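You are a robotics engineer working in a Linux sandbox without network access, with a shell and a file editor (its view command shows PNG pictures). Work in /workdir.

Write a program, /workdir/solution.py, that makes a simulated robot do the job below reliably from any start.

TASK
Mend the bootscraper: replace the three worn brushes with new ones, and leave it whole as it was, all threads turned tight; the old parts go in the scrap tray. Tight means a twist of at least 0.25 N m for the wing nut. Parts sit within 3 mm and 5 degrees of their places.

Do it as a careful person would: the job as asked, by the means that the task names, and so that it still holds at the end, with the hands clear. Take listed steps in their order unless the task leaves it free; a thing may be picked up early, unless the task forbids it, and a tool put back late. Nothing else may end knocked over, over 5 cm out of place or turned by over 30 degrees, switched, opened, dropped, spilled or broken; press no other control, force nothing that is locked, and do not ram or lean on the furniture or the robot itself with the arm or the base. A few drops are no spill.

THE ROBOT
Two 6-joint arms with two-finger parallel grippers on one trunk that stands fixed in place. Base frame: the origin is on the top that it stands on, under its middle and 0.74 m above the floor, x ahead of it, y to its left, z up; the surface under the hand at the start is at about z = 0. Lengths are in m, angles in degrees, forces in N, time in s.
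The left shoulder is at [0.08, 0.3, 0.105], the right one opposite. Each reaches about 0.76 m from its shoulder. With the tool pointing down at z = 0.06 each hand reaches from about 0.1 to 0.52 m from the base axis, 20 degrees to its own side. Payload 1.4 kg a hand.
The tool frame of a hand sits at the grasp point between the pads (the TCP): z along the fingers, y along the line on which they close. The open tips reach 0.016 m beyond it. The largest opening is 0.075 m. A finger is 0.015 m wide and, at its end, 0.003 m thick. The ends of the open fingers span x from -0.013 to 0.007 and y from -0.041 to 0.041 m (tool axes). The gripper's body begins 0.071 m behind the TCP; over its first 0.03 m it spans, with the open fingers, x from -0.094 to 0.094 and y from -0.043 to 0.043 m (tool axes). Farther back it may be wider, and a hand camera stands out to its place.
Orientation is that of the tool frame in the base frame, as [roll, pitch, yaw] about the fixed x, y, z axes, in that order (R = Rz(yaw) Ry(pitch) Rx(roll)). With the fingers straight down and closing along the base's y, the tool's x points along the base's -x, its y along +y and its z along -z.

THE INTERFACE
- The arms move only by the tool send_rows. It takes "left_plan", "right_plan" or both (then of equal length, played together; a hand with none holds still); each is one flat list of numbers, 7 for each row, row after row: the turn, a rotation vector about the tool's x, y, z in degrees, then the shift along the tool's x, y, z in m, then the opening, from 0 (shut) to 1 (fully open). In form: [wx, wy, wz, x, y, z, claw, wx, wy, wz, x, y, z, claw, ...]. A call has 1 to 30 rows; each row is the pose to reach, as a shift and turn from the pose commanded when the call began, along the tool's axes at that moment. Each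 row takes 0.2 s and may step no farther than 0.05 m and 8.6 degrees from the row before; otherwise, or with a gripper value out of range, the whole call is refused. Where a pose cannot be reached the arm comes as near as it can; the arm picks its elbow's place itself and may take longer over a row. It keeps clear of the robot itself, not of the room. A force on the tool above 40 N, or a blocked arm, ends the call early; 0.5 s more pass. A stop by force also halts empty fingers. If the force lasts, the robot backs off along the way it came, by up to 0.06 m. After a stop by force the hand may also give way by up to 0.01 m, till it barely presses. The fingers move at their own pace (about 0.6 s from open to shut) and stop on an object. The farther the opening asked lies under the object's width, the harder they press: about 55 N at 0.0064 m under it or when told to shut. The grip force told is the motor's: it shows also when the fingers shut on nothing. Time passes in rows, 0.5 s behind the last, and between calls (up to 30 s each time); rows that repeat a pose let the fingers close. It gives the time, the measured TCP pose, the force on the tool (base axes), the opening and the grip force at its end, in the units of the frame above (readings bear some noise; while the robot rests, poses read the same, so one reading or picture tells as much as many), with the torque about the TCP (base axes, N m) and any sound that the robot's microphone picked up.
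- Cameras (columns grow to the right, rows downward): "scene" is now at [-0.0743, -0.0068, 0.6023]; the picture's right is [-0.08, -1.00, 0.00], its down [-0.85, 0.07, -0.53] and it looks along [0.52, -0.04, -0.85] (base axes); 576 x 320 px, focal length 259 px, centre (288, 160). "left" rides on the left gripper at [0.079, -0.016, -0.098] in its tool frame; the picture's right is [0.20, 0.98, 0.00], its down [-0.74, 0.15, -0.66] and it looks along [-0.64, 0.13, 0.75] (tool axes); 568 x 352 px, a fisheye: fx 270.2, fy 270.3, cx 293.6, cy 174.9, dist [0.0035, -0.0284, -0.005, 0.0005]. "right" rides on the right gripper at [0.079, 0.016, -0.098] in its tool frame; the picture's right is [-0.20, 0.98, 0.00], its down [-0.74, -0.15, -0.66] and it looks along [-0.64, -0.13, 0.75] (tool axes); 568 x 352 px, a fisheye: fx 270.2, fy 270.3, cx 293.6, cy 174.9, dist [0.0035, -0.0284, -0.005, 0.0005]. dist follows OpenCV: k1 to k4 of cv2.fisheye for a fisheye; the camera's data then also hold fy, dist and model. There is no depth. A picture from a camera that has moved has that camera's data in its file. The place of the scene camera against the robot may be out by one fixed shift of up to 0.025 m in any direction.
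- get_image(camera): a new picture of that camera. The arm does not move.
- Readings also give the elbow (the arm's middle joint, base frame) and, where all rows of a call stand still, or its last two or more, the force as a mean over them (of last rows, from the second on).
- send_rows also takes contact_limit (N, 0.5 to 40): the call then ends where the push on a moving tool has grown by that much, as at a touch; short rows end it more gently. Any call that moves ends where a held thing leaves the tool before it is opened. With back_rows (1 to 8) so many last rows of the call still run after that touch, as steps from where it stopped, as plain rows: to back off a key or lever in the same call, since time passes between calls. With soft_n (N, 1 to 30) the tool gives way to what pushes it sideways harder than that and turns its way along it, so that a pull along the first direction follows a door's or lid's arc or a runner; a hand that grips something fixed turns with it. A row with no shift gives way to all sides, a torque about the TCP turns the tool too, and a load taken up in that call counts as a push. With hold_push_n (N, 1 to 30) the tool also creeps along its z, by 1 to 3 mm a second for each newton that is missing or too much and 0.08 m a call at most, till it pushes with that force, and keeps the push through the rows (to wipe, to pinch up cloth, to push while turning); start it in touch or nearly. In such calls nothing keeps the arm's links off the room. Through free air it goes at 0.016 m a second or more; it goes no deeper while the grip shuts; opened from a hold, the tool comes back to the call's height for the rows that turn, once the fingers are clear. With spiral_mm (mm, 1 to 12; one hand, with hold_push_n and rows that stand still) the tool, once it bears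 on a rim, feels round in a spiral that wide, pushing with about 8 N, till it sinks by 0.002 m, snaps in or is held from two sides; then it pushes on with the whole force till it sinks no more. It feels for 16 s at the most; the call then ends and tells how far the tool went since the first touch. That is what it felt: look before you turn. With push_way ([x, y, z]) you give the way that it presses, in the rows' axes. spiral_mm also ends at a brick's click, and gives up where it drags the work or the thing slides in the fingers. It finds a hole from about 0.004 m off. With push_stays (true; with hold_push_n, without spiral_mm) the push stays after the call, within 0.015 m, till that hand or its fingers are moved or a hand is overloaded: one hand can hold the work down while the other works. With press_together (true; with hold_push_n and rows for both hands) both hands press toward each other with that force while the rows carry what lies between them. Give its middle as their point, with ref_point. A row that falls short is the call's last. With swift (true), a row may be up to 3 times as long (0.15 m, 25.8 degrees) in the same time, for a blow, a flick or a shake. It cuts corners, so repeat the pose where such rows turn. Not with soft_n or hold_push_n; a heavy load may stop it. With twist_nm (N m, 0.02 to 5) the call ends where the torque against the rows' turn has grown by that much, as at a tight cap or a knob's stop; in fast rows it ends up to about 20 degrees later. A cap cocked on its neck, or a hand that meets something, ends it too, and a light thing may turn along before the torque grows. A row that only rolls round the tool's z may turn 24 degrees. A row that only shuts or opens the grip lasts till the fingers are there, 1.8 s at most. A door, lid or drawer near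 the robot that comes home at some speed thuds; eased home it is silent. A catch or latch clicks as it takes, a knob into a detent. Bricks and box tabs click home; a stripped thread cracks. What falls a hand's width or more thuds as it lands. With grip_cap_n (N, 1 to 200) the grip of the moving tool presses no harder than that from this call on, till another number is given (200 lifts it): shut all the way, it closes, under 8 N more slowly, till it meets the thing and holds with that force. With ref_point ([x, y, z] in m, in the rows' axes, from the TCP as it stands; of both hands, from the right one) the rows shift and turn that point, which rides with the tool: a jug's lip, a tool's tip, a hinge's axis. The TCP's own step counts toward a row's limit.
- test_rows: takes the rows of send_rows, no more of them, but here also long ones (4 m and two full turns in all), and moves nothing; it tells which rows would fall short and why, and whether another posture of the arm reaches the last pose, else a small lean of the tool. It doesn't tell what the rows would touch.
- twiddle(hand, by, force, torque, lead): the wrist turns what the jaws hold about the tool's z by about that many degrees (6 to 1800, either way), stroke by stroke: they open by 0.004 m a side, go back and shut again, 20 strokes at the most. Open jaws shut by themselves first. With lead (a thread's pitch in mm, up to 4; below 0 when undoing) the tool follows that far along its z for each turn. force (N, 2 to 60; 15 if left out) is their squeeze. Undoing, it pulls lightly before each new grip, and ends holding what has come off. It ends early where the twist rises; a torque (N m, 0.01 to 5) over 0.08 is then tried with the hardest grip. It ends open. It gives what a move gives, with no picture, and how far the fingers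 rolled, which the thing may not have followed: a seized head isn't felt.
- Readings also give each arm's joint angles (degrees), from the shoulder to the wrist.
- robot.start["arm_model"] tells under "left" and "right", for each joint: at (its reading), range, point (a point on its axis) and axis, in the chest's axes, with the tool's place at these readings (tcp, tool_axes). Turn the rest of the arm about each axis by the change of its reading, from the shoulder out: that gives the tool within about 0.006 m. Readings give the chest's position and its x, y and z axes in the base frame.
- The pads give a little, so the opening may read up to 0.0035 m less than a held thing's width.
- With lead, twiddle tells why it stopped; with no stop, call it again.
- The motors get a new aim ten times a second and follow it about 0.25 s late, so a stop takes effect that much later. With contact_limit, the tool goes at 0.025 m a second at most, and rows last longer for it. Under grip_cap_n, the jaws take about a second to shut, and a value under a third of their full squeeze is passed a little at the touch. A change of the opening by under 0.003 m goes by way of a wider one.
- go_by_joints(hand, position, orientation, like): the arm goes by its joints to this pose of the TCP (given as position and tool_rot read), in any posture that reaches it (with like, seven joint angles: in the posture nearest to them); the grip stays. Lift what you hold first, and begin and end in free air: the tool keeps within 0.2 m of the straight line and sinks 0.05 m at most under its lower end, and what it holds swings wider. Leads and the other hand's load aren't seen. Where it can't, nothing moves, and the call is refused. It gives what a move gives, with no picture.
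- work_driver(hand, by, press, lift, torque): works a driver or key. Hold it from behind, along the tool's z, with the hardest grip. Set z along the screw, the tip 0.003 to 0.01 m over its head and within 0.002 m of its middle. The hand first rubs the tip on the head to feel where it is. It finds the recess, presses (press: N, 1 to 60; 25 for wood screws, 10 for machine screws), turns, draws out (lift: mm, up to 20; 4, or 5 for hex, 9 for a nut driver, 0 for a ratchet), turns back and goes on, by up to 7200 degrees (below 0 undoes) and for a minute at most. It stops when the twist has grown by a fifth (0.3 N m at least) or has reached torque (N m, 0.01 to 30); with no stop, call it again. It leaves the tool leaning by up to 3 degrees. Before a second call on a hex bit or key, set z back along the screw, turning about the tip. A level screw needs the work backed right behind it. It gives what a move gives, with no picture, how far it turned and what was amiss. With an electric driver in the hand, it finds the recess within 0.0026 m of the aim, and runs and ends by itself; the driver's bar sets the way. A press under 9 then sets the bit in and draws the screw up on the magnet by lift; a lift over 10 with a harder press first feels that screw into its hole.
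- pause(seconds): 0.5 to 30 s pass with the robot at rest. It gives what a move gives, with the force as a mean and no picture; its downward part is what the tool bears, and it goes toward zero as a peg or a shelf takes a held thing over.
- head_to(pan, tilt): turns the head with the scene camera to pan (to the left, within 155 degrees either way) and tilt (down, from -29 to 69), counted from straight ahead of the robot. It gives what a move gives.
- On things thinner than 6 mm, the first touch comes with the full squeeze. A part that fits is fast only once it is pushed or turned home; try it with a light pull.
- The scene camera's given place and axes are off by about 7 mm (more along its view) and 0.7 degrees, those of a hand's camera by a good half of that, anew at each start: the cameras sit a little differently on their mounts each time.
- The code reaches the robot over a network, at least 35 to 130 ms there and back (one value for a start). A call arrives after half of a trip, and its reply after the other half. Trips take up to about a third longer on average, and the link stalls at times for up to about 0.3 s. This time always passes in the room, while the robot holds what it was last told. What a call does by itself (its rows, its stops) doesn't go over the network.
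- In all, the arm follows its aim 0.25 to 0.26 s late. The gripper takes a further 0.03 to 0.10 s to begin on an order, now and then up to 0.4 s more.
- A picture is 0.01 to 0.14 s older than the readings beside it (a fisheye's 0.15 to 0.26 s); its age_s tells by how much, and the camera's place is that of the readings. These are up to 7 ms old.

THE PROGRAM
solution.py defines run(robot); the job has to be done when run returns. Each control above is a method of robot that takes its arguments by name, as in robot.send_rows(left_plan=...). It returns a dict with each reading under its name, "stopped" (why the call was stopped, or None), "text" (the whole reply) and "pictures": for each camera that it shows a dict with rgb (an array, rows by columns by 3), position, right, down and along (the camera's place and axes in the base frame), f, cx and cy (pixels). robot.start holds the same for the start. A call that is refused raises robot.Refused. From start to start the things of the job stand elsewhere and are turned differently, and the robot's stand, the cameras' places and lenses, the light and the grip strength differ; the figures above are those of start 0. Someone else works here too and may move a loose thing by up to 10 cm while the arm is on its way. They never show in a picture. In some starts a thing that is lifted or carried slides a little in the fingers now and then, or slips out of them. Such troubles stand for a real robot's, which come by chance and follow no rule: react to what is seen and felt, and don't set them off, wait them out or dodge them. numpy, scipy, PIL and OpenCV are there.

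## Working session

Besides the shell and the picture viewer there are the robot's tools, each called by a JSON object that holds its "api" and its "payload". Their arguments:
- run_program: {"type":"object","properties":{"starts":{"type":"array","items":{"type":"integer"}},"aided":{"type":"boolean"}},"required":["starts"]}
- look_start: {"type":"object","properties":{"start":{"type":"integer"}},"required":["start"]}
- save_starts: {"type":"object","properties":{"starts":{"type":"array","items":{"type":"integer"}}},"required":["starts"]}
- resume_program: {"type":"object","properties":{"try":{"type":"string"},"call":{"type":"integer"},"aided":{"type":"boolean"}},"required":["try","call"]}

Start 0 reads:
time_s: 0.0
left_position: [0.3967, 0.295, 0.1131]
left_tool_rot: [-179.4, -1.0, -179.9]
left_ft_force: [0.2, -0.2, -0.4]
left_moment: [0.0, 0.0, 0.0]
left_finger_gap: 0.075
left_gripper_force: 0.0
left_joint angles: [0.5, 25.3, 0.0, 76.4, 79.3, 89.4, 0.6]
left_elbow: [0.193, 0.2989, 0.3441]
right_position: [0.3971, -0.2948, 0.1193]
right_tool_rot: [179.5, -1.7, 179.4]
right_ft_force: [-0.5, -0.3, -0.8]
right_moment: [-0.01, -0.01, -0.06]
right_finger_gap: 0.075
right_gripper_force: 0.2
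right_joint angles: [0.5, 26.2, 0.0, 73.8, 81.6, 89.5, 1.1]
right_elbow: [0.197, -0.2989, 0.3419]
chest position: [0.0001, -0.0, 0.1051]
chest axes: [[1.0, 0.0, 0.0], [0.0, 1.0, 0.0], [0.0, 0.0, 1.0]]
head pan, tilt: [-4.6, 58.3]
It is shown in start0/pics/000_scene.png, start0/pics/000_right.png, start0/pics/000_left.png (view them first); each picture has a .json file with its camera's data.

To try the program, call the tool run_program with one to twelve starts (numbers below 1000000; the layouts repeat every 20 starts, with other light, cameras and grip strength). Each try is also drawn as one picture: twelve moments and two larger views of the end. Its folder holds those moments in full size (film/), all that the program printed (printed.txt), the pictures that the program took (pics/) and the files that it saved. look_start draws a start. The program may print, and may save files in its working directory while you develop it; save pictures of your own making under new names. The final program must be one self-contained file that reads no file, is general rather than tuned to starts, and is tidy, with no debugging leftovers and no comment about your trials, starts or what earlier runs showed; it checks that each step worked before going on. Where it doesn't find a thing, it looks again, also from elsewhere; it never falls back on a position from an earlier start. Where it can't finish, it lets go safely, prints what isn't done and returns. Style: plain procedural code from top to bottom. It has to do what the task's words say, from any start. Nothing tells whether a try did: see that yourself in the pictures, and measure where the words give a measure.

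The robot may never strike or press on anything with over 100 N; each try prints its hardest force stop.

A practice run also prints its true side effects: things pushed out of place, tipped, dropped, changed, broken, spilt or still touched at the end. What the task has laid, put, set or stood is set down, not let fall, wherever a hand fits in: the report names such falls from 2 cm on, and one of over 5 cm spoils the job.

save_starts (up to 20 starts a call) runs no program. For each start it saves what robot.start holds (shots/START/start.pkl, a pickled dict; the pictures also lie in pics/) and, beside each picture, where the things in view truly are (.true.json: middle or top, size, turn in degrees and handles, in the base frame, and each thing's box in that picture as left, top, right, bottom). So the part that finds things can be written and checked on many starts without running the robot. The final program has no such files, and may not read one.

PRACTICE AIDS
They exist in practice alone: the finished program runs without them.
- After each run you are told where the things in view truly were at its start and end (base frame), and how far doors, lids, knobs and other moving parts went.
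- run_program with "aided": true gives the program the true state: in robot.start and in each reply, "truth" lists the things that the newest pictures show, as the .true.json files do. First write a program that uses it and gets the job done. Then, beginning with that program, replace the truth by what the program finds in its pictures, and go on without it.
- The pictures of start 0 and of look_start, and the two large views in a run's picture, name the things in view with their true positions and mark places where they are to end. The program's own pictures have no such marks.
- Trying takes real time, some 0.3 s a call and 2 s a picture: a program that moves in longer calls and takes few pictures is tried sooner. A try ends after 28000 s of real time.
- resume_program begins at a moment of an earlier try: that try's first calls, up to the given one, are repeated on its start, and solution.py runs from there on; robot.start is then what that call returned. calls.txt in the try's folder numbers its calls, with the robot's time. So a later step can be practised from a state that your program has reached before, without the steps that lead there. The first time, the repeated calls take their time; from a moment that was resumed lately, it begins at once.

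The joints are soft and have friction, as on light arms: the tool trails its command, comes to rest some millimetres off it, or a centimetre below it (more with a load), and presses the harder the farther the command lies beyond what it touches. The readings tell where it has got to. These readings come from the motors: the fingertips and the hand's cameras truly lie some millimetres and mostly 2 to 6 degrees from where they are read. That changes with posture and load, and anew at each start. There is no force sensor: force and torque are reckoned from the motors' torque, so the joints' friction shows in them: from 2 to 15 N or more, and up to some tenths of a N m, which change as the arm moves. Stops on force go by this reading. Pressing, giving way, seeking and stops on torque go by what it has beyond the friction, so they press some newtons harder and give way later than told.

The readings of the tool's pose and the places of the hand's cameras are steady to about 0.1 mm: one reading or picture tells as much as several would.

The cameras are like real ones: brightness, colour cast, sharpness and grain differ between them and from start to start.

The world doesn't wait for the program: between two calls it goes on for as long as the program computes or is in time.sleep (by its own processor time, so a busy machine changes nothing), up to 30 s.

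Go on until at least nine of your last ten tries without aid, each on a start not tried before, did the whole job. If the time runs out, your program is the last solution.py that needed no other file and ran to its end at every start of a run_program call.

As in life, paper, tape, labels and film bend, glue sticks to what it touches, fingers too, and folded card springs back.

```bash
cd /workdir; ls -laR . | head -50; cat start0/pics/*.json; nproc; free -g; python3 -V
```

```text
.:
total 16
drwxr-xr-x  4 agent agent 4096 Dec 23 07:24 .
drwxr-xr-x 22 root  root  4096 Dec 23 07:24 ..
drwxr-xr-x  2 agent agent 4096 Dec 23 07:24 pics
drwxr-xr-x  3 agent agent 4096 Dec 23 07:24 start0

./pics:
total 8
drwxr-xr-x 2 agent agent 4096 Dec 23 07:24 .
drwxr-xr-x 4 agent agent 4096 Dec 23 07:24 ..

./start0:
total 12
drwxr-xr-x 3 agent agent 4096 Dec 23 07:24 .
drwxr-xr-x 4 agent agent 4096 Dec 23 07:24 ..
drwxr-xr-x 2 agent agent 4096 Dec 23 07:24 pics

./start0/pics:
total 824
drwxr-xr-x 2 agent agent   4096 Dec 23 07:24 .
drwxr-xr-x 3 agent agent   4096 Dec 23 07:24 ..
-rw-r--r-- 1 agent agent    275 Jan  1  1970 000_left.json
-rw-r--r-- 1 agent agent 238039 Jan  1  1970 000_left.png
-rw-r--r-- 1 agent agent    274 Jan  1  1970 000_right.json
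-rw-r--r-- 1 agent agent 321256 Jan  1  1970 000_right.png
-rw-r--r-- 1 agent agent    200 Jan  1  1970 000_scene.json
-rw-r--r-- 1 agent agent 257788 Jan  1  1970 000_scene.png
{"position": [0.3193, 0.2807, 0.2124], "right": [-0.2071, 0.9783, -0.0045], "down": [0.7497, 0.1616, 0.6418], "along": [0.6285, 0.1295, -0.7669], "f": 270.2, "cx": 293.6, "cy": 174.9, "fy": 270.3, "dist": [0.0035, -0.0284, -0.005, 0.0005], "model": "fisheye", "age_s": 0.219}{"position": [0.3221, -0.2788, 0.2191], "right": [0.2111, 0.9775, 0.0035], "down": [0.7562, -0.1656, 0.633], "along": [0.6193, -0.131, -0.7741], "f": 270.2, "cx": 293.6, "cy": 174.9, "fy": 270.3, "dist": [0.0035, -0.0284, -0.005, 0.0005], "model": "fisheye", "age_s": 0.195}{"position": [-0.0743, -0.0068, 0.6023], "right": [-0.0795, -0.9968, 0.0], "down": [-0.8484, 0.0676, -0.525], "along": [0.5234, -0.0417, -0.8511], "f": 258.7, "cx": 288.0, "cy": 160.0, "age_s": 0.051}2
               total        used        free      shared  buff/cache   available
Mem:               3           0           3           0           0           3
Swap:              0           0           0
Python 3.13.15
```

View /workdir/start0/pics/000_scene.png

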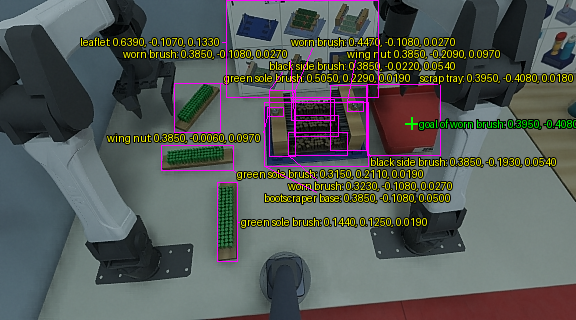

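View /workdir/start0/pics/000_right.png

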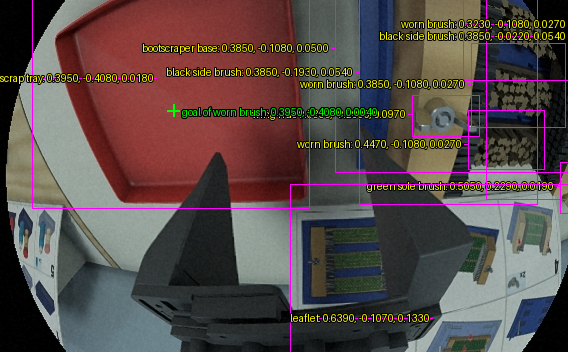

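View /workdir/start0/pics/000_left.png

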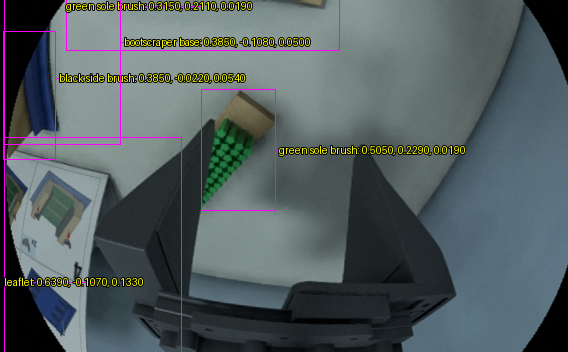

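{"api": "save_starts", "payload": {"starts": [0,1,2,3,4,5,6,7,8,9,10,11,12,13,14,15,16,17,18,19]}}

```text
shots/0: start.pkl, pics/000_scene.true.json, pics/000_right.true.json, pics/000_left.true.json
shots/1: start.pkl, pics/000_scene.true.json, pics/000_right.true.json, pics/000_left.true.json
shots/2: start.pkl, pics/000_scene.true.json, pics/000_right.true.json, pics/000_left.true.json
shots/3: start.pkl, pics/000_scene.true.json, pics/000_right.true.json, pics/000_left.true.json
shots/4: start.pkl, pics/000_scene.true.json, pics/000_right.true.json, pics/000_left.true.json
shots/5: start.pkl, pics/000_scene.true.json, pics/000_right.true.json, pics/000_left.true.json
shots/6: start.pkl, pics/000_scene.true.json, pics/000_right.true.json, pics/000_left.true.json
shots/7: start.pkl, pics/000_scene.true.json, pics/000_right.true.json, pics/000_left.true.json
shots/8: start.pkl, pics/000_scene.true.json, pics/000_right.true.json, pics/000_left.true.json
shots/9: start.pkl, pics/000_scene.true.json, pics/000_right.true.json, pics/000_left.true.json
shots/10: start.pkl, pics/000_scene.true.json, pics/000_right.true.json, pics/000_left.true.json
shots/11: start.pkl, pics/000_scene.true.json, pics/000_right.true.json, pics/000_left.true.json
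shots/12: start.pkl, pics/000_scene.true.json, pics/000_right.true.json, pics/000_left.true.json
shots/13: start.pkl, pics/000_scene.true.json, pics/000_right.true.json, pics/000_left.true.json
shots/14: start.pkl, pics/000_scene.true.json, pics/000_right.true.json, pics/000_left.true.json
shots/15: start.pkl, pics/000_scene.true.json, pics/000_right.true.json, pics/000_left.true.json
shots/16: start.pkl, pics/000_scene.true.json, pics/000_right.true.json, pics/000_left.true.json
shots/17: start.pkl, pics/000_scene.true.json, pics/000_right.true.json, pics/000_left.true.json
shots/18: start.pkl, pics/000_scene.true.json, pics/000_right.true.json, pics/000_left.true.json
shots/19: start.pkl, pics/000_scene.true.json, pics/000_right.true.json, pics/000_left.true.json
```

```bash
cd /workdir; ls -R shots/0; cat shots/0/pics/000_scene.true.json; echo; python3 -c "
import pickle,pprint
d=pickle.load(open('shots/0/start.pkl','rb'))
for k,v in d.items():
    if k=='pictures':
        for c,p in v.items(): print(c,{a:(b if a!='rgb' else b.shape) for a,b in p.items()})
    else: print(k); pprint.pprint(v,width=160)
"; pip list 2>/dev/null
```

```text
shots/0:
pics
start.pkl

shots/0/pics:
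000_left.json
000_left.png
000_left.true.json
000_right.json
000_right.png
000_right.true.json
000_scene.json
000_scene.png
000_scene.true.json
{"time_s": 0.0, "things": [{"name": "green sole brush", "centre": [0.144, 0.125, 0.019], "size": [0.184, 0.04, 0.038], "yaw": -178.0, "tilt": 0, "foot_top_z": [0.0, 0.038], "box": [217, 182, 237, 261]}, {"name": "green sole brush", "centre": [0.315, 0.211, 0.019], "size": [0.184, 0.04, 0.038], "yaw": -88.0, "tilt": 0, "foot_top_z": [0.0, 0.038], "box": [161, 145, 233, 170]}, {"name": "green sole brush", "centre": [0.505, 0.229, 0.019], "size": [0.184, 0.04, 0.038], "yaw": 151.0, "tilt": 0, "foot_top_z": [0.0, 0.038], "box": [174, 83, 220, 132]}, {"name": "black side brush", "centre": [0.385, -0.022, 0.054], "size": [0.056, 0.176, 0.064], "yaw": 90.0, "tilt": 0, "foot_top_z": [0.022, 0.086], "box": [269, 90, 295, 156]}, {"name": "black side brush", "centre": [0.385, -0.193, 0.054], "size": [0.056, 0.176, 0.064], "yaw": -90.0, "tilt": 0, "foot_top_z": [0.022, 0.086], "box": [330, 85, 366, 150]}, {"name": "wing nut", "centre": [0.385, -0.006, 0.097], "size": [0.04, 0.017, 0.022], "yaw": -90.0, "tilt": 0, "foot_top_z": [0.086, 0.108], "box": [267, 107, 283, 116]}, {"name": "wing nut", "centre": [0.385, -0.209, 0.097], "size": [0.04, 0.017, 0.022], "yaw": -90.0, "tilt": 0, "foot_top_z": [0.086, 0.108], "box": [347, 101, 363, 111]}, {"name": "worn brush", "centre": [0.323, -0.108, 0.027], "size": [0.184, 0.04, 0.038], "yaw": -90.0, "tilt": 0, "foot_top_z": [0.008, 0.046], "box": [288, 132, 347, 155]}, {"name": "worn brush", "centre": [0.385, -0.108, 0.027], "size": [0.184, 0.04, 0.038], "yaw": -90.0, "tilt": 0, "foot_top_z": [0.008, 0.046], "box": [294, 115, 338, 136]}, {"name": "worn brush", "centre": [0.447, -0.108, 0.027], "size": [0.184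, 0.04, 0.038], "yaw": -90.0, "tilt": 0, "foot_top_z": [0.008, 0.046], "box": [291, 99, 334, 120]}, {"name": "scrap", "top": [0.395, -0.408, 0.004], "size": [0.224, 0.214], "yaw": -90.0}, {"name": "scrap tray", "centre": [0.395, -0.408, 0.018], "size": [0.23, 0.22, 0.035], "yaw": -90.0, "tilt": 0, "foot_top_z": [0.0, 0.035], "box": [367, 84, 440, 155]}, {"name": "bootscraper base", "centre": [0.385, -0.108, 0.05], "size": [0.27, 0.21, 0.099], "yaw": -90.0, "tilt": 0, "foot_top_z": [0.0, 0.099], "box": [264, 102, 368, 166]}, {"name": "leaflet", "centre": [0.639, -0.107, 0.133], "size": [0.42, 0.193, 0.265], "yaw": -90.0, "tilt": 0, "foot_top_z": [0.0, 0.265], "box": [226, 0, 378, 97]}]}
stopped
None
text
('time_s: 0.0\n'
 'left_position: [0.3967, 0.295, 0.1131]\n'
 'left_tool_rot: [-179.4, -1.0, -179.9]\n'
 'left_ft_force: [0.2, -0.2, -0.4]\n'
 'left_moment: [0.0, 0.0, 0.0]\n'
 'left_finger_gap: 0.075\n'
 'left_gripper_force: 0.0\n'
 'left_joint angles: [0.5, 25.3, 0.0, 76.4, 79.3, 89.4, 0.6]\n'
 'left_elbow: [0.193, 0.2989, 0.3441]\n'
 'right_position: [0.3971, -0.2948, 0.1193]\n'
 'right_tool_rot: [179.5, -1.7, 179.4]\n'
 'right_ft_force: [-0.5, -0.3, -0.8]\n'
 'right_moment: [-0.01, -0.01, -0.06]\n'
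 'right_finger_gap: 0.075\n'
 'right_gripper_force: 0.2\n'
 'right_joint angles: [0.5, 26.2, 0.0, 73.8, 81.6, 89.5, 1.1]\n'
 'right_elbow: [0.197, -0.2989, 0.3419]\n'
 'chest position: [0.0001, -0.0, 0.1051]\n'
 'chest axes: [[1.0, 0.0, 0.0], [0.0, 1.0, 0.0], [0.0, 0.0, 1.0]]\n'
 'head pan, tilt: [-4.6, 58.3]')
time_s
0.0
left_position
[0.3967, 0.295, 0.1131]
left_tool_rot
[-179.4, -1.0, -179.9]
left_ft_force
[0.2, -0.2, -0.4]
left_moment
[0.0, 0.0, 0.0]
left_finger_gap
0.075
left_gripper_force
0.0
left_joint angles
[0.5, 25.3, 0.0, 76.4, 79.3, 89.4, 0.6]
left_elbow
[0.193, 0.2989, 0.3441]
right_position
[0.3971, -0.2948, 0.1193]
right_tool_rot
[179.5, -1.7, 179.4]
right_ft_force
[-0.5, -0.3, -0.8]
right_moment
[-0.01, -0.01, -0.06]
right_finger_gap
0.075
right_gripper_force
0.2
right_joint angles
[0.5, 26.2, 0.0, 73.8, 81.6, 89.5, 1.1]
right_elbow
[0.197, -0.2989, 0.3419]
chest position
[0.0001, -0.0, 0.1051]
chest axes
[[1.0, 0.0, 0.0], [0.0, 1.0, 0.0], [0.0, 0.0, 1.0]]
head pan, tilt
[-4.6, 58.3]
scene {'position': array([-0.0743, -0.0068,  0.6023]), 'right': array([-0.0795, -0.9968,  0.    ]), 'down': array([-0.8484,  0.0676, -0.525 ]), 'along': array([ 0.5234, -0.0417, -0.8511]), 'f': 258.7, 'cx': 288.0, 'cy': 160.0, 'age_s': 0.051, 'rgb': (320, 576, 3)}
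right {'position': array([ 0.3221, -0.2788,  0.2191]), 'right': array([0.2111, 0.9775, 0.0035]), 'down': array([ 0.7562, -0.1656,  0.633 ]), 'along': array([ 0.6193, -0.131 , -0.7741]), 'f': 270.2, 'cx': 293.6, 'cy': 174.9, 'fy': 270.3, 'dist': array([ 0.0035, -0.0284, -0.005 ,  0.0005]), 'model': 'fisheye', 'age_s': 0.195, 'rgb': (352, 568, 3)}
left {'position': array([0.3193, 0.2807, 0.2124]), 'right': array([-0.2071,  0.9783, -0.0045]), 'down': array([0.7497, 0.1616, 0.6418]), 'along': array([ 0.6285,  0.1295, -0.7669]), 'f': 270.2, 'cx': 293.6, 'cy': 174.9, 'fy': 270.3, 'dist': array([ 0.0035, -0.0284, -0.005 ,  0.0005]), 'model': 'fisheye', 'age_s': 0.219, 'rgb': (352, 568, 3)}
arm_model
{'left': {'at': [0.49, 25.32, 0.0, 76.43, 79.29, 89.43, 0.61],
          'axis': [[0.0, 0.0, -1.0],
                   [0.0086, 1.0, 0.0],
                   [0.0, 0.0, 0.0],
                   [0.0086, 1.0, 0.0],
                   [0.0086, 1.0, 0.0],
                   [0.9998, -0.0086, -0.0181],
                   [0.0182, 0.0097, 0.9998]],
          'point': [[0.06, 0.3, -0.0409],
                    [0.08, 0.2998, 0.0],
                    [0.08, 0.2998, 0.0],
                    [0.1929, 0.2988, 0.2387],
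                    [0.445, 0.2967, 0.2475],
                    [0.4831, 0.2964, 0.1728],
                    [0.443, 0.2964, 0.1383]],
          'range': [[-148.0, 173.0], [-88.0, 118.0], [0.0, 0.0], [2.0, 175.0], [-88.0, 88.0], [2.0, 178.0], [-118.0, 118.0]],
          'slides': [False, False, False, False, False, False, False],
          'tcp': [0.3966, 0.295, 0.0081],
          'tool_axes': [[-0.9998, -0.0021, 0.0182], [-0.0023, 1.0, -0.0097], [-0.0182, -0.0097, -0.9998]]},
 'right': {'at': [0.5, 26.24, 0.0, 73.81, 81.65, 89.49, 1.08],
           'axis': [[0.0, 0.0, 1.0],
                    [-0.0087, 1.0, 0.0],
                    [0.0, 0.0, 0.0],
                    [-0.0087, 1.0, 0.0],
                    [-0.0087, 1.0, 0.0],
                    [-0.9995, -0.0087, 0.0297],
                    [-0.0297, 0.0087, -0.9995]],
           'point': [[0.06, -0.3, -0.0409],
                     [0.08, -0.2998, 0.0],
                     [0.08, -0.2998, 0.0],
                     [0.1967, -0.2988, 0.2368],
                     [0.4484, -0.2966, 0.2531],
                     [0.4857, -0.2963, 0.178],
                     [0.4452, -0.2963, 0.1439]],
           'range': [[-148.0, 173.0], [-88.0, 118.0], [0.0, 0.0], [2.0, 175.0], [-88.0, 88.0], [2.0, 178.0], [-118.0, 118.0]],
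           'slides': [False, False, False, False, False, False, False],
           'tcp': [0.3973, -0.2947, 0.0143],
           'tool_axes': [[-0.9995, 0.0101, 0.0298], [0.0104, 0.9999, 0.0084], [-0.0297, 0.0087, -0.9995]]}}
```

```bash
cd /workdir; python3 -c "
import json
for s in range(20):
    d=json.load(open(f'shots/{s}/pics/000_scene.true.json'))
    print(s)
    for t in d['things']:
        if t['name'] in('scrap',): continue
        print('   ',t['name'],t.get('centre'),t['size'],t['yaw'])
"; python3 -c "
import cv2,scipy,numpy,PIL;print(cv2.__version__,scipy.__version__,numpy.__version__,PIL.__version__)"; python3 -c "import matplotlib"; python3 -c "import torch"; which gcc cc g++
python3 -c "
import cv2,numpy as np
ims=[cv2.imread(f'shots/{s}/pics/000_scene.png') for s in range(20)]
for k in range(2):
    rows=[np.hstack(ims[k*10+i*2:k*10+i*2+2]) for i in range(5)]
    cv2.imwrite(f'pics/all{k}.png',np.vstack(rows))
"
```

```text
0
    green sole brush [0.144, 0.125, 0.019] [0.184, 0.04, 0.038] -178.0
    green sole brush [0.315, 0.211, 0.019] [0.184, 0.04, 0.038] -88.0
    green sole brush [0.505, 0.229, 0.019] [0.184, 0.04, 0.038] 151.0
    black side brush [0.385, -0.022, 0.054] [0.056, 0.176, 0.064] 90.0
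    black side brush [0.385, -0.193, 0.054] [0.056, 0.176, 0.064] -90.0
    wing nut [0.385, -0.006, 0.097] [0.04, 0.017, 0.022] -90.0
    wing nut [0.385, -0.209, 0.097] [0.04, 0.017, 0.022] -90.0
    worn brush [0.323, -0.108, 0.027] [0.184, 0.04, 0.038] -90.0
    worn brush [0.385, -0.108, 0.027] [0.184, 0.04, 0.038] -90.0
    worn brush [0.447, -0.108, 0.027] [0.184, 0.04, 0.038] -90.0
    scrap tray [0.395, -0.408, 0.018] [0.23, 0.22, 0.035] -90.0
    bootscraper base [0.385, -0.108, 0.05] [0.27, 0.21, 0.099] -90.0
    leaflet [0.639, -0.107, 0.133] [0.42, 0.193, 0.265] -90.0
1
    green sole brush [0.21, 0.168, 0.019] [0.184, 0.04, 0.038] 160.0
    green sole brush [0.374, 0.199, 0.019] [0.184, 0.04, 0.038] -98.0
    green sole brush [0.578, 0.259, 0.019] [0.184, 0.04, 0.038] -163.0
    black side brush [0.385, -0.022, 0.054] [0.056, 0.176, 0.064] 90.0
    black side brush [0.385, -0.193, 0.054] [0.056, 0.176, 0.064] -90.0
    wing nut [0.385, -0.006, 0.097] [0.04, 0.017, 0.022] -90.0
    wing nut [0.385, -0.209, 0.097] [0.04, 0.017, 0.022] -90.0
    worn brush [0.323, -0.108, 0.027] [0.184, 0.04, 0.038] -90.0
    worn brush [0.385, -0.108, 0.027] [0.184, 0.04, 0.038] -90.0
    worn brush [0.447, -0.108, 0.027] [0.184, 0.04, 0.038] -90.0
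    scrap tray [0.395, -0.408, 0.018] [0.23, 0.22, 0.035] -90.0
    bootscraper base [0.385, -0.108, 0.05] [0.27, 0.21, 0.099] -90.0
    leaflet [0.639, -0.126, 0.133] [0.42, 0.193, 0.265] -88.0
2
    green sole brush [0.251, 0.257, 0.019] [0.184, 0.04, 0.038] -167.0
    green sole brush [0.418, 0.327, 0.019] [0.184, 0.04, 0.038] -93.0
    green sole brush [0.485, 0.283, 0.019] [0.184, 0.04, 0.038] -89.0
    black side brush [0.385, 0.078, 0.054] [0.056, 0.176, 0.064] 90.0
    black side brush [0.385, -0.093, 0.054] [0.056, 0.176, 0.064] -90.0
    wing nut [0.385, 0.094, 0.097] [0.04, 0.017, 0.022] -90.0
    wing nut [0.385, -0.109, 0.097] [0.04, 0.017, 0.022] -90.0
    worn brush [0.323, -0.008, 0.027] [0.184, 0.04, 0.038] -90.0
    worn brush [0.385, -0.008, 0.027] [0.184, 0.04, 0.038] -90.0
    worn brush [0.447, -0.008, 0.027] [0.184, 0.04, 0.038] -90.0
    scrap tray [0.395, -0.308, 0.018] [0.23, 0.22, 0.035] -90.0
    bootscraper base [0.385, -0.008, 0.05] [0.27, 0.21, 0.099] -90.0
    leaflet [0.631, -0.003, 0.133] [0.42, 0.193, 0.265] -93.0
3
    green sole brush [0.134, 0.447, 0.019] [0.184, 0.04, 0.038] 106.0
    green sole brush [0.359, 0.46, 0.019] [0.184, 0.04, 0.038] -93.0
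    green sole brush [0.516, 0.563, 0.019] [0.184, 0.04, 0.038] 129.0
    black side brush [0.385, 0.278, 0.054] [0.056, 0.176, 0.064] 90.0
    black side brush [0.385, 0.107, 0.054] [0.056, 0.176, 0.064] -90.0
    wing nut [0.385, 0.294, 0.097] [0.04, 0.017, 0.022] -90.0
    wing nut [0.385, 0.091, 0.097] [0.04, 0.017, 0.022] -90.0
    worn brush [0.323, 0.192, 0.027] [0.184, 0.04, 0.038] -90.0
    worn brush [0.385, 0.192, 0.027] [0.184, 0.04, 0.038] -90.0
    worn brush [0.447, 0.192, 0.027] [0.184, 0.04, 0.038] -90.0
    bootscraper base [0.385, 0.192, 0.05] [0.27, 0.21, 0.099] -90.0
    scrap tray [0.395, -0.108, 0.018] [0.23, 0.22, 0.035] -90.0
    leaflet [0.639, 0.189, 0.133] [0.42, 0.193, 0.265] -92.0
    drinks bottle [0.38, -0.598, 0.077] [0.056, 0.056, 0.154] -90.0
    kit caddy [0.28, -0.642, 0.023] [0.16, 0.08, 0.045] -90.0
4
    green sole brush [0.244, 0.413, 0.019] [0.184, 0.04, 0.038] 123.0
    green sole brush [0.405, 0.352, 0.019] [0.184, 0.04, 0.038] -87.0
    green sole brush [0.552, 0.445, 0.019] [0.184, 0.04, 0.038] 90.0
    black side brush [0.385, 0.178, 0.054] [0.056, 0.176, 0.064] 90.0
    black side brush [0.385, 0.007, 0.054] [0.056, 0.176, 0.064] -90.0
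    wing nut [0.385, 0.194, 0.097] [0.04, 0.017, 0.022] -90.0
    wing nut [0.385, -0.009, 0.097] [0.04, 0.017, 0.022] -90.0
    worn brush [0.323, 0.092, 0.027] [0.184, 0.04, 0.038] -90.0
    worn brush [0.385, 0.092, 0.027] [0.184, 0.04, 0.038] -90.0
    worn brush [0.447, 0.092, 0.027] [0.184, 0.04, 0.038] -90.0
    scrap tray [0.395, -0.208, 0.018] [0.23, 0.22, 0.035] -90.0
    bootscraper base [0.385, 0.092, 0.05] [0.27, 0.21, 0.099] -90.0
    leaflet [0.628, 0.105, 0.133] [0.42, 0.193, 0.265] -92.0
    drinks bottle [0.38, -0.698, 0.077] [0.056, 0.056, 0.154] -90.0
5
    green sole brush [0.157, 0.119, 0.019] [0.184, 0.04, 0.038] -67.0
    green sole brush [0.284, 0.233, 0.019] [0.184, 0.04, 0.038] -85.0
    green sole brush [0.467, 0.264, 0.019] [0.184, 0.04, 0.038] -173.0
    black side brush [0.335, 0.028, 0.054] [0.056, 0.176, 0.064] 90.0
    black side brush [0.335, -0.143, 0.054] [0.056, 0.176, 0.064] -90.0
    wing nut [0.335, 0.044, 0.097] [0.04, 0.017, 0.022] -90.0
    wing nut [0.335, -0.159, 0.097] [0.04, 0.017, 0.022] -90.0
    worn brush [0.273, -0.058, 0.027] [0.184, 0.04, 0.038] -90.0
    worn brush [0.335, -0.058, 0.027] [0.184, 0.04, 0.038] -90.0
    worn brush [0.397, -0.058, 0.027] [0.184, 0.04, 0.038] -90.0
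    scrap tray [0.345, -0.358, 0.018] [0.23, 0.22, 0.035] -90.0
    bootscraper base [0.335, -0.058, 0.05] [0.27, 0.21, 0.099] -90.0
    leaflet [0.584, -0.049, 0.133] [0.42, 0.193, 0.265] -93.0
6
    green sole brush [0.377, 0.13, 0.019] [0.184, 0.04, 0.038] 6.0
    green sole brush [0.267, 0.269, 0.019] [0.184, 0.04, 0.038] -177.0
    green sole brush [0.479, 0.266, 0.019] [0.184, 0.04, 0.038] -40.0
    black side brush [0.385, -0.022, 0.054] [0.056, 0.176, 0.064] 90.0
    black side brush [0.385, -0.193, 0.054] [0.056, 0.176, 0.064] -90.0
    wing nut [0.385, -0.006, 0.097] [0.04, 0.017, 0.022] -90.0
    wing nut [0.385, -0.209, 0.097] [0.04, 0.017, 0.022] -90.0
    worn brush [0.323, -0.108, 0.027] [0.184, 0.04, 0.038] -90.0
    worn brush [0.385, -0.108, 0.027] [0.184, 0.04, 0.038] -90.0
    worn brush [0.447, -0.108, 0.027] [0.184, 0.04, 0.038] -90.0
    scrap tray [0.395, -0.408, 0.018] [0.23, 0.22, 0.035] -90.0
    bootscraper base [0.385, -0.108, 0.05] [0.27, 0.21, 0.099] -90.0
    leaflet [0.633, -0.169, 0.133] [0.42, 0.193, 0.265] -91.0
7
    green sole brush [0.239, 0.203, 0.019] [0.184, 0.04, 0.038] 104.0
    green sole brush [0.358, 0.253, 0.019] [0.184, 0.04, 0.038] -91.0
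    green sole brush [0.466, 0.332, 0.019] [0.184, 0.04, 0.038] 92.0
    black side brush [0.335, 0.028, 0.054] [0.056, 0.176, 0.064] 90.0
    black side brush [0.335, -0.143, 0.054] [0.056, 0.176, 0.064] -90.0
    wing nut [0.335, 0.044, 0.097] [0.04, 0.017, 0.022] -90.0
    wing nut [0.335, -0.159, 0.097] [0.04, 0.017, 0.022] -90.0
    worn brush [0.273, -0.058, 0.027] [0.184, 0.04, 0.038] -90.0
    worn brush [0.335, -0.058, 0.027] [0.184, 0.04, 0.038] -90.0
    worn brush [0.397, -0.058, 0.027] [0.184, 0.04, 0.038] -90.0
    scrap tray [0.345, -0.358, 0.018] [0.23, 0.22, 0.035] -90.0
    bootscraper base [0.335, -0.058, 0.05] [0.27, 0.21, 0.099] -90.0
    leaflet [0.59, -0.045, 0.133] [0.42, 0.193, 0.265] -92.0
8
    green sole brush [0.164, 0.496, 0.019] [0.184, 0.04, 0.038] 64.0
    green sole brush [0.327, 0.456, 0.019] [0.184, 0.04, 0.038] -101.0
    green sole brush [0.452, 0.489, 0.019] [0.184, 0.04, 0.038] -85.0
    black side brush [0.385, 0.278, 0.054] [0.056, 0.176, 0.064] 90.0
    black side brush [0.385, 0.107, 0.054] [0.056, 0.176, 0.064] -90.0
    wing nut [0.385, 0.294, 0.097] [0.04, 0.017, 0.022] -90.0
    wing nut [0.385, 0.091, 0.097] [0.04, 0.017, 0.022] -90.0
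    worn brush [0.323, 0.192, 0.027] [0.184, 0.04, 0.038] -90.0
    worn brush [0.385, 0.192, 0.027] [0.184, 0.04, 0.038] -90.0
    worn brush [0.447, 0.192, 0.027] [0.184, 0.04, 0.038] -90.0
    bootscraper base [0.385, 0.192, 0.05] [0.27, 0.21, 0.099] -90.0
    scrap tray [0.395, -0.108, 0.018] [0.23, 0.22, 0.035] -90.0
    leaflet [0.627, 0.269, 0.133] [0.42, 0.193, 0.265] -91.0
    drinks bottle [0.38, -0.598, 0.077] [0.056, 0.056, 0.154] -90.0
    kit caddy [0.28, -0.642, 0.023] [0.16, 0.08, 0.045] -90.0
9
    green sole brush [0.247, 0.24, 0.019] [0.184, 0.04, 0.038] -34.0
    green sole brush [0.392, 0.241, 0.019] [0.184, 0.04, 0.038] -85.0
    green sole brush [0.539, 0.33, 0.019] [0.184, 0.04, 0.038] -97.0
    black side brush [0.385, 0.078, 0.054] [0.056, 0.176, 0.064] 90.0
    black side brush [0.385, -0.093, 0.054] [0.056, 0.176, 0.064] -90.0
    wing nut [0.385, 0.094, 0.097] [0.04, 0.017, 0.022] -90.0
    wing nut [0.385, -0.109, 0.097] [0.04, 0.017, 0.022] -90.0
    worn brush [0.323, -0.008, 0.027] [0.184, 0.04, 0.038] -90.0
    worn brush [0.385, -0.008, 0.027] [0.184, 0.04, 0.038] -90.0
    worn brush [0.447, -0.008, 0.027] [0.184, 0.04, 0.038] -90.0
    scrap tray [0.395, -0.308, 0.018] [0.23, 0.22, 0.035] -90.0
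    bootscraper base [0.385, -0.008, 0.05] [0.27, 0.21, 0.099] -90.0
    leaflet [0.646, -0.028, 0.133] [0.42, 0.193, 0.265] -91.0
10
    green sole brush [0.325, 0.164, 0.019] [0.184, 0.04, 0.038] -93.0
    green sole brush [0.429, 0.221, 0.019] [0.184, 0.04, 0.038] -76.0
    green sole brush [0.144, 0.126, 0.019] [0.184, 0.04, 0.038] 106.0
    black side brush [0.385, -0.022, 0.054] [0.056, 0.176, 0.064] 90.0
    black side brush [0.385, -0.193, 0.054] [0.056, 0.176, 0.064] -90.0
    wing nut [0.385, -0.006, 0.097] [0.04, 0.017, 0.022] -90.0
    wing nut [0.385, -0.209, 0.097] [0.04, 0.017, 0.022] -90.0
    worn brush [0.323, -0.108, 0.027] [0.184, 0.04, 0.038] -90.0
    worn brush [0.385, -0.108, 0.027] [0.184, 0.04, 0.038] -90.0
    worn brush [0.447, -0.108, 0.027] [0.184, 0.04, 0.038] -90.0
    scrap tray [0.395, -0.408, 0.018] [0.23, 0.22, 0.035] -90.0
    bootscraper base [0.385, -0.108, 0.05] [0.27, 0.21, 0.099] -90.0
    leaflet [0.632, -0.072, 0.133] [0.42, 0.193, 0.265] -93.0
11
    green sole brush [0.342, 0.247, 0.019] [0.184, 0.04, 0.038] -86.0
    green sole brush [0.434, 0.274, 0.019] [0.184, 0.04, 0.038] 109.0
    green sole brush [0.229, 0.257, 0.019] [0.184, 0.04, 0.038] 78.0
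    black side brush [0.385, 0.078, 0.054] [0.056, 0.176, 0.064] 90.0
    black side brush [0.385, -0.093, 0.054] [0.056, 0.176, 0.064] -90.0
    wing nut [0.385, 0.094, 0.097] [0.04, 0.017, 0.022] -90.0
    wing nut [0.385, -0.109, 0.097] [0.04, 0.017, 0.022] -90.0
    worn brush [0.323, -0.008, 0.027] [0.184, 0.04, 0.038] -90.0
    worn brush [0.385, -0.008, 0.027] [0.184, 0.04, 0.038] -90.0
    worn brush [0.447, -0.008, 0.027] [0.184, 0.04, 0.038] -90.0
    scrap tray [0.395, -0.308, 0.018] [0.23, 0.22, 0.035] -90.0
    bootscraper base [0.385, -0.008, 0.05] [0.27, 0.21, 0.099] -90.0
    leaflet [0.629, 0.047, 0.133] [0.42, 0.193, 0.265] -86.0
12
    green sole brush [0.276, 0.435, 0.019] [0.184, 0.04, 0.038] 142.0
    green sole brush [0.405, 0.388, 0.019] [0.184, 0.04, 0.038] -91.0
    green sole brush [0.529, 0.359, 0.019] [0.184, 0.04, 0.038] 59.0
    black side brush [0.385, 0.178, 0.054] [0.056, 0.176, 0.064] 90.0
    black side brush [0.385, 0.007, 0.054] [0.056, 0.176, 0.064] -90.0
    wing nut [0.385, 0.194, 0.097] [0.04, 0.017, 0.022] -90.0
    wing nut [0.385, -0.009, 0.097] [0.04, 0.017, 0.022] -90.0
    worn brush [0.323, 0.092, 0.027] [0.184, 0.04, 0.038] -90.0
    worn brush [0.385, 0.092, 0.027] [0.184, 0.04, 0.038] -90.0
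    worn brush [0.447, 0.092, 0.027] [0.184, 0.04, 0.038] -90.0
    scrap tray [0.395, -0.208, 0.018] [0.23, 0.22, 0.035] -90.0
    bootscraper base [0.385, 0.092, 0.05] [0.27, 0.21, 0.099] -90.0
    leaflet [0.641, 0.016, 0.133] [0.42, 0.193, 0.265] -88.0
    drinks bottle [0.38, -0.698, 0.077] [0.056, 0.056, 0.154] -90.0
13
    green sole brush [0.146, 0.113, 0.019] [0.184, 0.04, 0.038] -61.0
    green sole brush [0.42, 0.172, 0.019] [0.184, 0.04, 0.038] 80.0
    green sole brush [0.644, 0.198, 0.019] [0.184, 0.04, 0.038] -62.0
    black side brush [0.385, -0.022, 0.054] [0.056, 0.176, 0.064] 90.0
    black side brush [0.385, -0.193, 0.054] [0.056, 0.176, 0.064] -90.0
    wing nut [0.385, -0.006, 0.097] [0.04, 0.017, 0.022] -90.0
    wing nut [0.385, -0.209, 0.097] [0.04, 0.017, 0.022] -90.0
    worn brush [0.323, -0.108, 0.027] [0.184, 0.04, 0.038] -90.0
    worn brush [0.385, -0.108, 0.027] [0.184, 0.04, 0.038] -90.0
    worn brush [0.447, -0.108, 0.027] [0.184, 0.04, 0.038] -90.0
    scrap tray [0.395, -0.408, 0.018] [0.23, 0.22, 0.035] -90.0
    bootscraper base [0.385, -0.108, 0.05] [0.27, 0.21, 0.099] -90.0
    leaflet [0.64, -0.129, 0.133] [0.42, 0.193, 0.265] -91.0
14
    green sole brush [0.195, 0.166, 0.019] [0.184, 0.04, 0.038] 55.0
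    green sole brush [0.343, 0.154, 0.019] [0.184, 0.04, 0.038] -96.0
    green sole brush [0.528, 0.107, 0.019] [0.184, 0.04, 0.038] -17.0
    black side brush [0.385, -0.022, 0.054] [0.056, 0.176, 0.064] 90.0
    black side brush [0.385, -0.193, 0.054] [0.056, 0.176, 0.064] -90.0
    wing nut [0.385, -0.006, 0.097] [0.04, 0.017, 0.022] -90.0
    wing nut [0.385, -0.209, 0.097] [0.04, 0.017, 0.022] -90.0
    worn brush [0.323, -0.108, 0.027] [0.184, 0.04, 0.038] -90.0
    worn brush [0.385, -0.108, 0.027] [0.184, 0.04, 0.038] -90.0
    worn brush [0.447, -0.108, 0.027] [0.184, 0.04, 0.038] -90.0
    scrap tray [0.395, -0.408, 0.018] [0.23, 0.22, 0.035] -90.0
    bootscraper base [0.385, -0.108, 0.05] [0.27, 0.21, 0.099] -90.0
    leaflet [0.632, -0.217, 0.133] [0.42, 0.193, 0.265] -89.0
15
    green sole brush [0.188, 0.234, 0.019] [0.184, 0.04, 0.038] -75.0
    green sole brush [0.358, 0.104, 0.019] [0.184, 0.04, 0.038] 7.0
    green sole brush [0.572, 0.198, 0.019] [0.184, 0.04, 0.038] -43.0
    black side brush [0.335, -0.022, 0.054] [0.056, 0.176, 0.064] 90.0
    black side brush [0.335, -0.193, 0.054] [0.056, 0.176, 0.064] -90.0
    wing nut [0.335, -0.006, 0.097] [0.04, 0.017, 0.022] -90.0
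    wing nut [0.335, -0.209, 0.097] [0.04, 0.017, 0.022] -90.0
    worn brush [0.273, -0.108, 0.027] [0.184, 0.04, 0.038] -90.0
    worn brush [0.335, -0.108, 0.027] [0.184, 0.04, 0.038] -90.0
    worn brush [0.397, -0.108, 0.027] [0.184, 0.04, 0.038] -90.0
    scrap tray [0.345, -0.408, 0.018] [0.23, 0.22, 0.035] -90.0
    leaflet [0.576, -0.228, 0.133] [0.42, 0.193, 0.265] -92.0
    bootscraper base [0.335, -0.108, 0.05] [0.27, 0.21, 0.099] -90.0
16
    green sole brush [0.148, 0.157, 0.019] [0.184, 0.04, 0.038] -179.0
    green sole brush [0.3, 0.303, 0.019] [0.184, 0.04, 0.038] -87.0
    green sole brush [0.53, 0.236, 0.019] [0.184, 0.04, 0.038] 52.0
    black side brush [0.385, -0.022, 0.054] [0.056, 0.176, 0.064] 90.0
    black side brush [0.385, -0.193, 0.054] [0.056, 0.176, 0.064] -90.0
    wing nut [0.385, -0.006, 0.097] [0.04, 0.017, 0.022] -90.0
    wing nut [0.385, -0.209, 0.097] [0.04, 0.017, 0.022] -90.0
    worn brush [0.323, -0.108, 0.027] [0.184, 0.04, 0.038] -90.0
    worn brush [0.385, -0.108, 0.027] [0.184, 0.04, 0.038] -90.0
    worn brush [0.447, -0.108, 0.027] [0.184, 0.04, 0.038] -90.0
    scrap tray [0.395, -0.408, 0.018] [0.23, 0.22, 0.035] -90.0
    bootscraper base [0.385, -0.108, 0.05] [0.27, 0.21, 0.099] -90.0
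    leaflet [0.634, -0.127, 0.133] [0.42, 0.193, 0.265] -89.0
17
    green sole brush [0.164, 0.212, 0.019] [0.184, 0.04, 0.038] 80.0
    green sole brush [0.382, 0.364, 0.019] [0.184, 0.04, 0.038] 83.0
    green sole brush [0.55, 0.295, 0.019] [0.184, 0.04, 0.038] 132.0
    black side brush [0.335, 0.028, 0.054] [0.056, 0.176, 0.064] 90.0
    black side brush [0.335, -0.143, 0.054] [0.056, 0.176, 0.064] -90.0
    wing nut [0.335, 0.044, 0.097] [0.04, 0.017, 0.022] -90.0
    wing nut [0.335, -0.159, 0.097] [0.04, 0.017, 0.022] -90.0
    worn brush [0.273, -0.058, 0.027] [0.184, 0.04, 0.038] -90.0
    worn brush [0.335, -0.058, 0.027] [0.184, 0.04, 0.038] -90.0
    worn brush [0.397, -0.058, 0.027] [0.184, 0.04, 0.038] -90.0
    scrap tray [0.345, -0.358, 0.018] [0.23, 0.22, 0.035] -90.0
    bootscraper base [0.335, -0.058, 0.05] [0.27, 0.21, 0.099] -90.0
    leaflet [0.589, -0.057, 0.133] [0.42, 0.193, 0.265] -90.0
18
    green sole brush [0.179, 0.181, 0.019] [0.184, 0.04, 0.038] 34.0
    green sole brush [0.327, 0.219, 0.019] [0.184, 0.04, 0.038] -103.0
    green sole brush [0.463, 0.331, 0.019] [0.184, 0.04, 0.038] -66.0
    black side brush [0.335, 0.028, 0.054] [0.056, 0.176, 0.064] 90.0
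    black side brush [0.335, -0.143, 0.054] [0.056, 0.176, 0.064] -90.0
    wing nut [0.335, 0.044, 0.097] [0.04, 0.017, 0.022] -90.0
    wing nut [0.335, -0.159, 0.097] [0.04, 0.017, 0.022] -90.0
    worn brush [0.273, -0.058, 0.027] [0.184, 0.04, 0.038] -90.0
    worn brush [0.335, -0.058, 0.027] [0.184, 0.04, 0.038] -90.0
    worn brush [0.397, -0.058, 0.027] [0.184, 0.04, 0.038] -90.0
    scrap tray [0.345, -0.358, 0.018] [0.23, 0.22, 0.035] -90.0
    bootscraper base [0.335, -0.058, 0.05] [0.27, 0.21, 0.099] -90.0
    leaflet [0.577, -0.025, 0.133] [0.42, 0.193, 0.265] -87.0
19
    green sole brush [0.183, 0.159, 0.019] [0.184, 0.04, 0.038] 107.0
    green sole brush [0.355, 0.212, 0.019] [0.184, 0.04, 0.038] -68.0
    green sole brush [0.532, 0.23, 0.019] [0.184, 0.04, 0.038] -171.0
    black side brush [0.335, -0.022, 0.054] [0.056, 0.176, 0.064] 90.0
    black side brush [0.335, -0.193, 0.054] [0.056, 0.176, 0.064] -90.0
    wing nut [0.335, -0.006, 0.097] [0.04, 0.017, 0.022] -90.0
    wing nut [0.335, -0.209, 0.097] [0.04, 0.017, 0.022] -90.0
    worn brush [0.273, -0.108, 0.027] [0.184, 0.04, 0.038] -90.0
    worn brush [0.335, -0.108, 0.027] [0.184, 0.04, 0.038] -90.0
    worn brush [0.397, -0.108, 0.027] [0.184, 0.04, 0.038] -90.0
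    scrap tray [0.345, -0.408, 0.018] [0.23, 0.22, 0.035] -90.0
    bootscraper base [0.335, -0.108, 0.05] [0.27, 0.21, 0.099] -90.0
    leaflet [0.573, -0.125, 0.133] [0.42, 0.193, 0.265] -88.0
4.12.0 1.16.1 2.3.5 12.3.0Traceback (most recent call last):
  File "<string>", line 1, in <module>
    import matplotlib
ModuleNotFoundError: No module named 'matplotlib'
Traceback (most recent call last):
  File "<string>", line 1, in <module>
    import torch
ModuleNotFoundError: No module named 'torch'
which: no gcc in (/usr/local/sbin:/usr/local/bin:/usr/sbin:/usr/bin:/sbin:/bin)
which: no cc in (/usr/local/sbin:/usr/local/bin:/usr/sbin:/usr/bin:/sbin:/bin)
which: no g++ in (/usr/local/sbin:/usr/local/bin:/usr/sbin:/usr/bin:/sbin:/bin)
```

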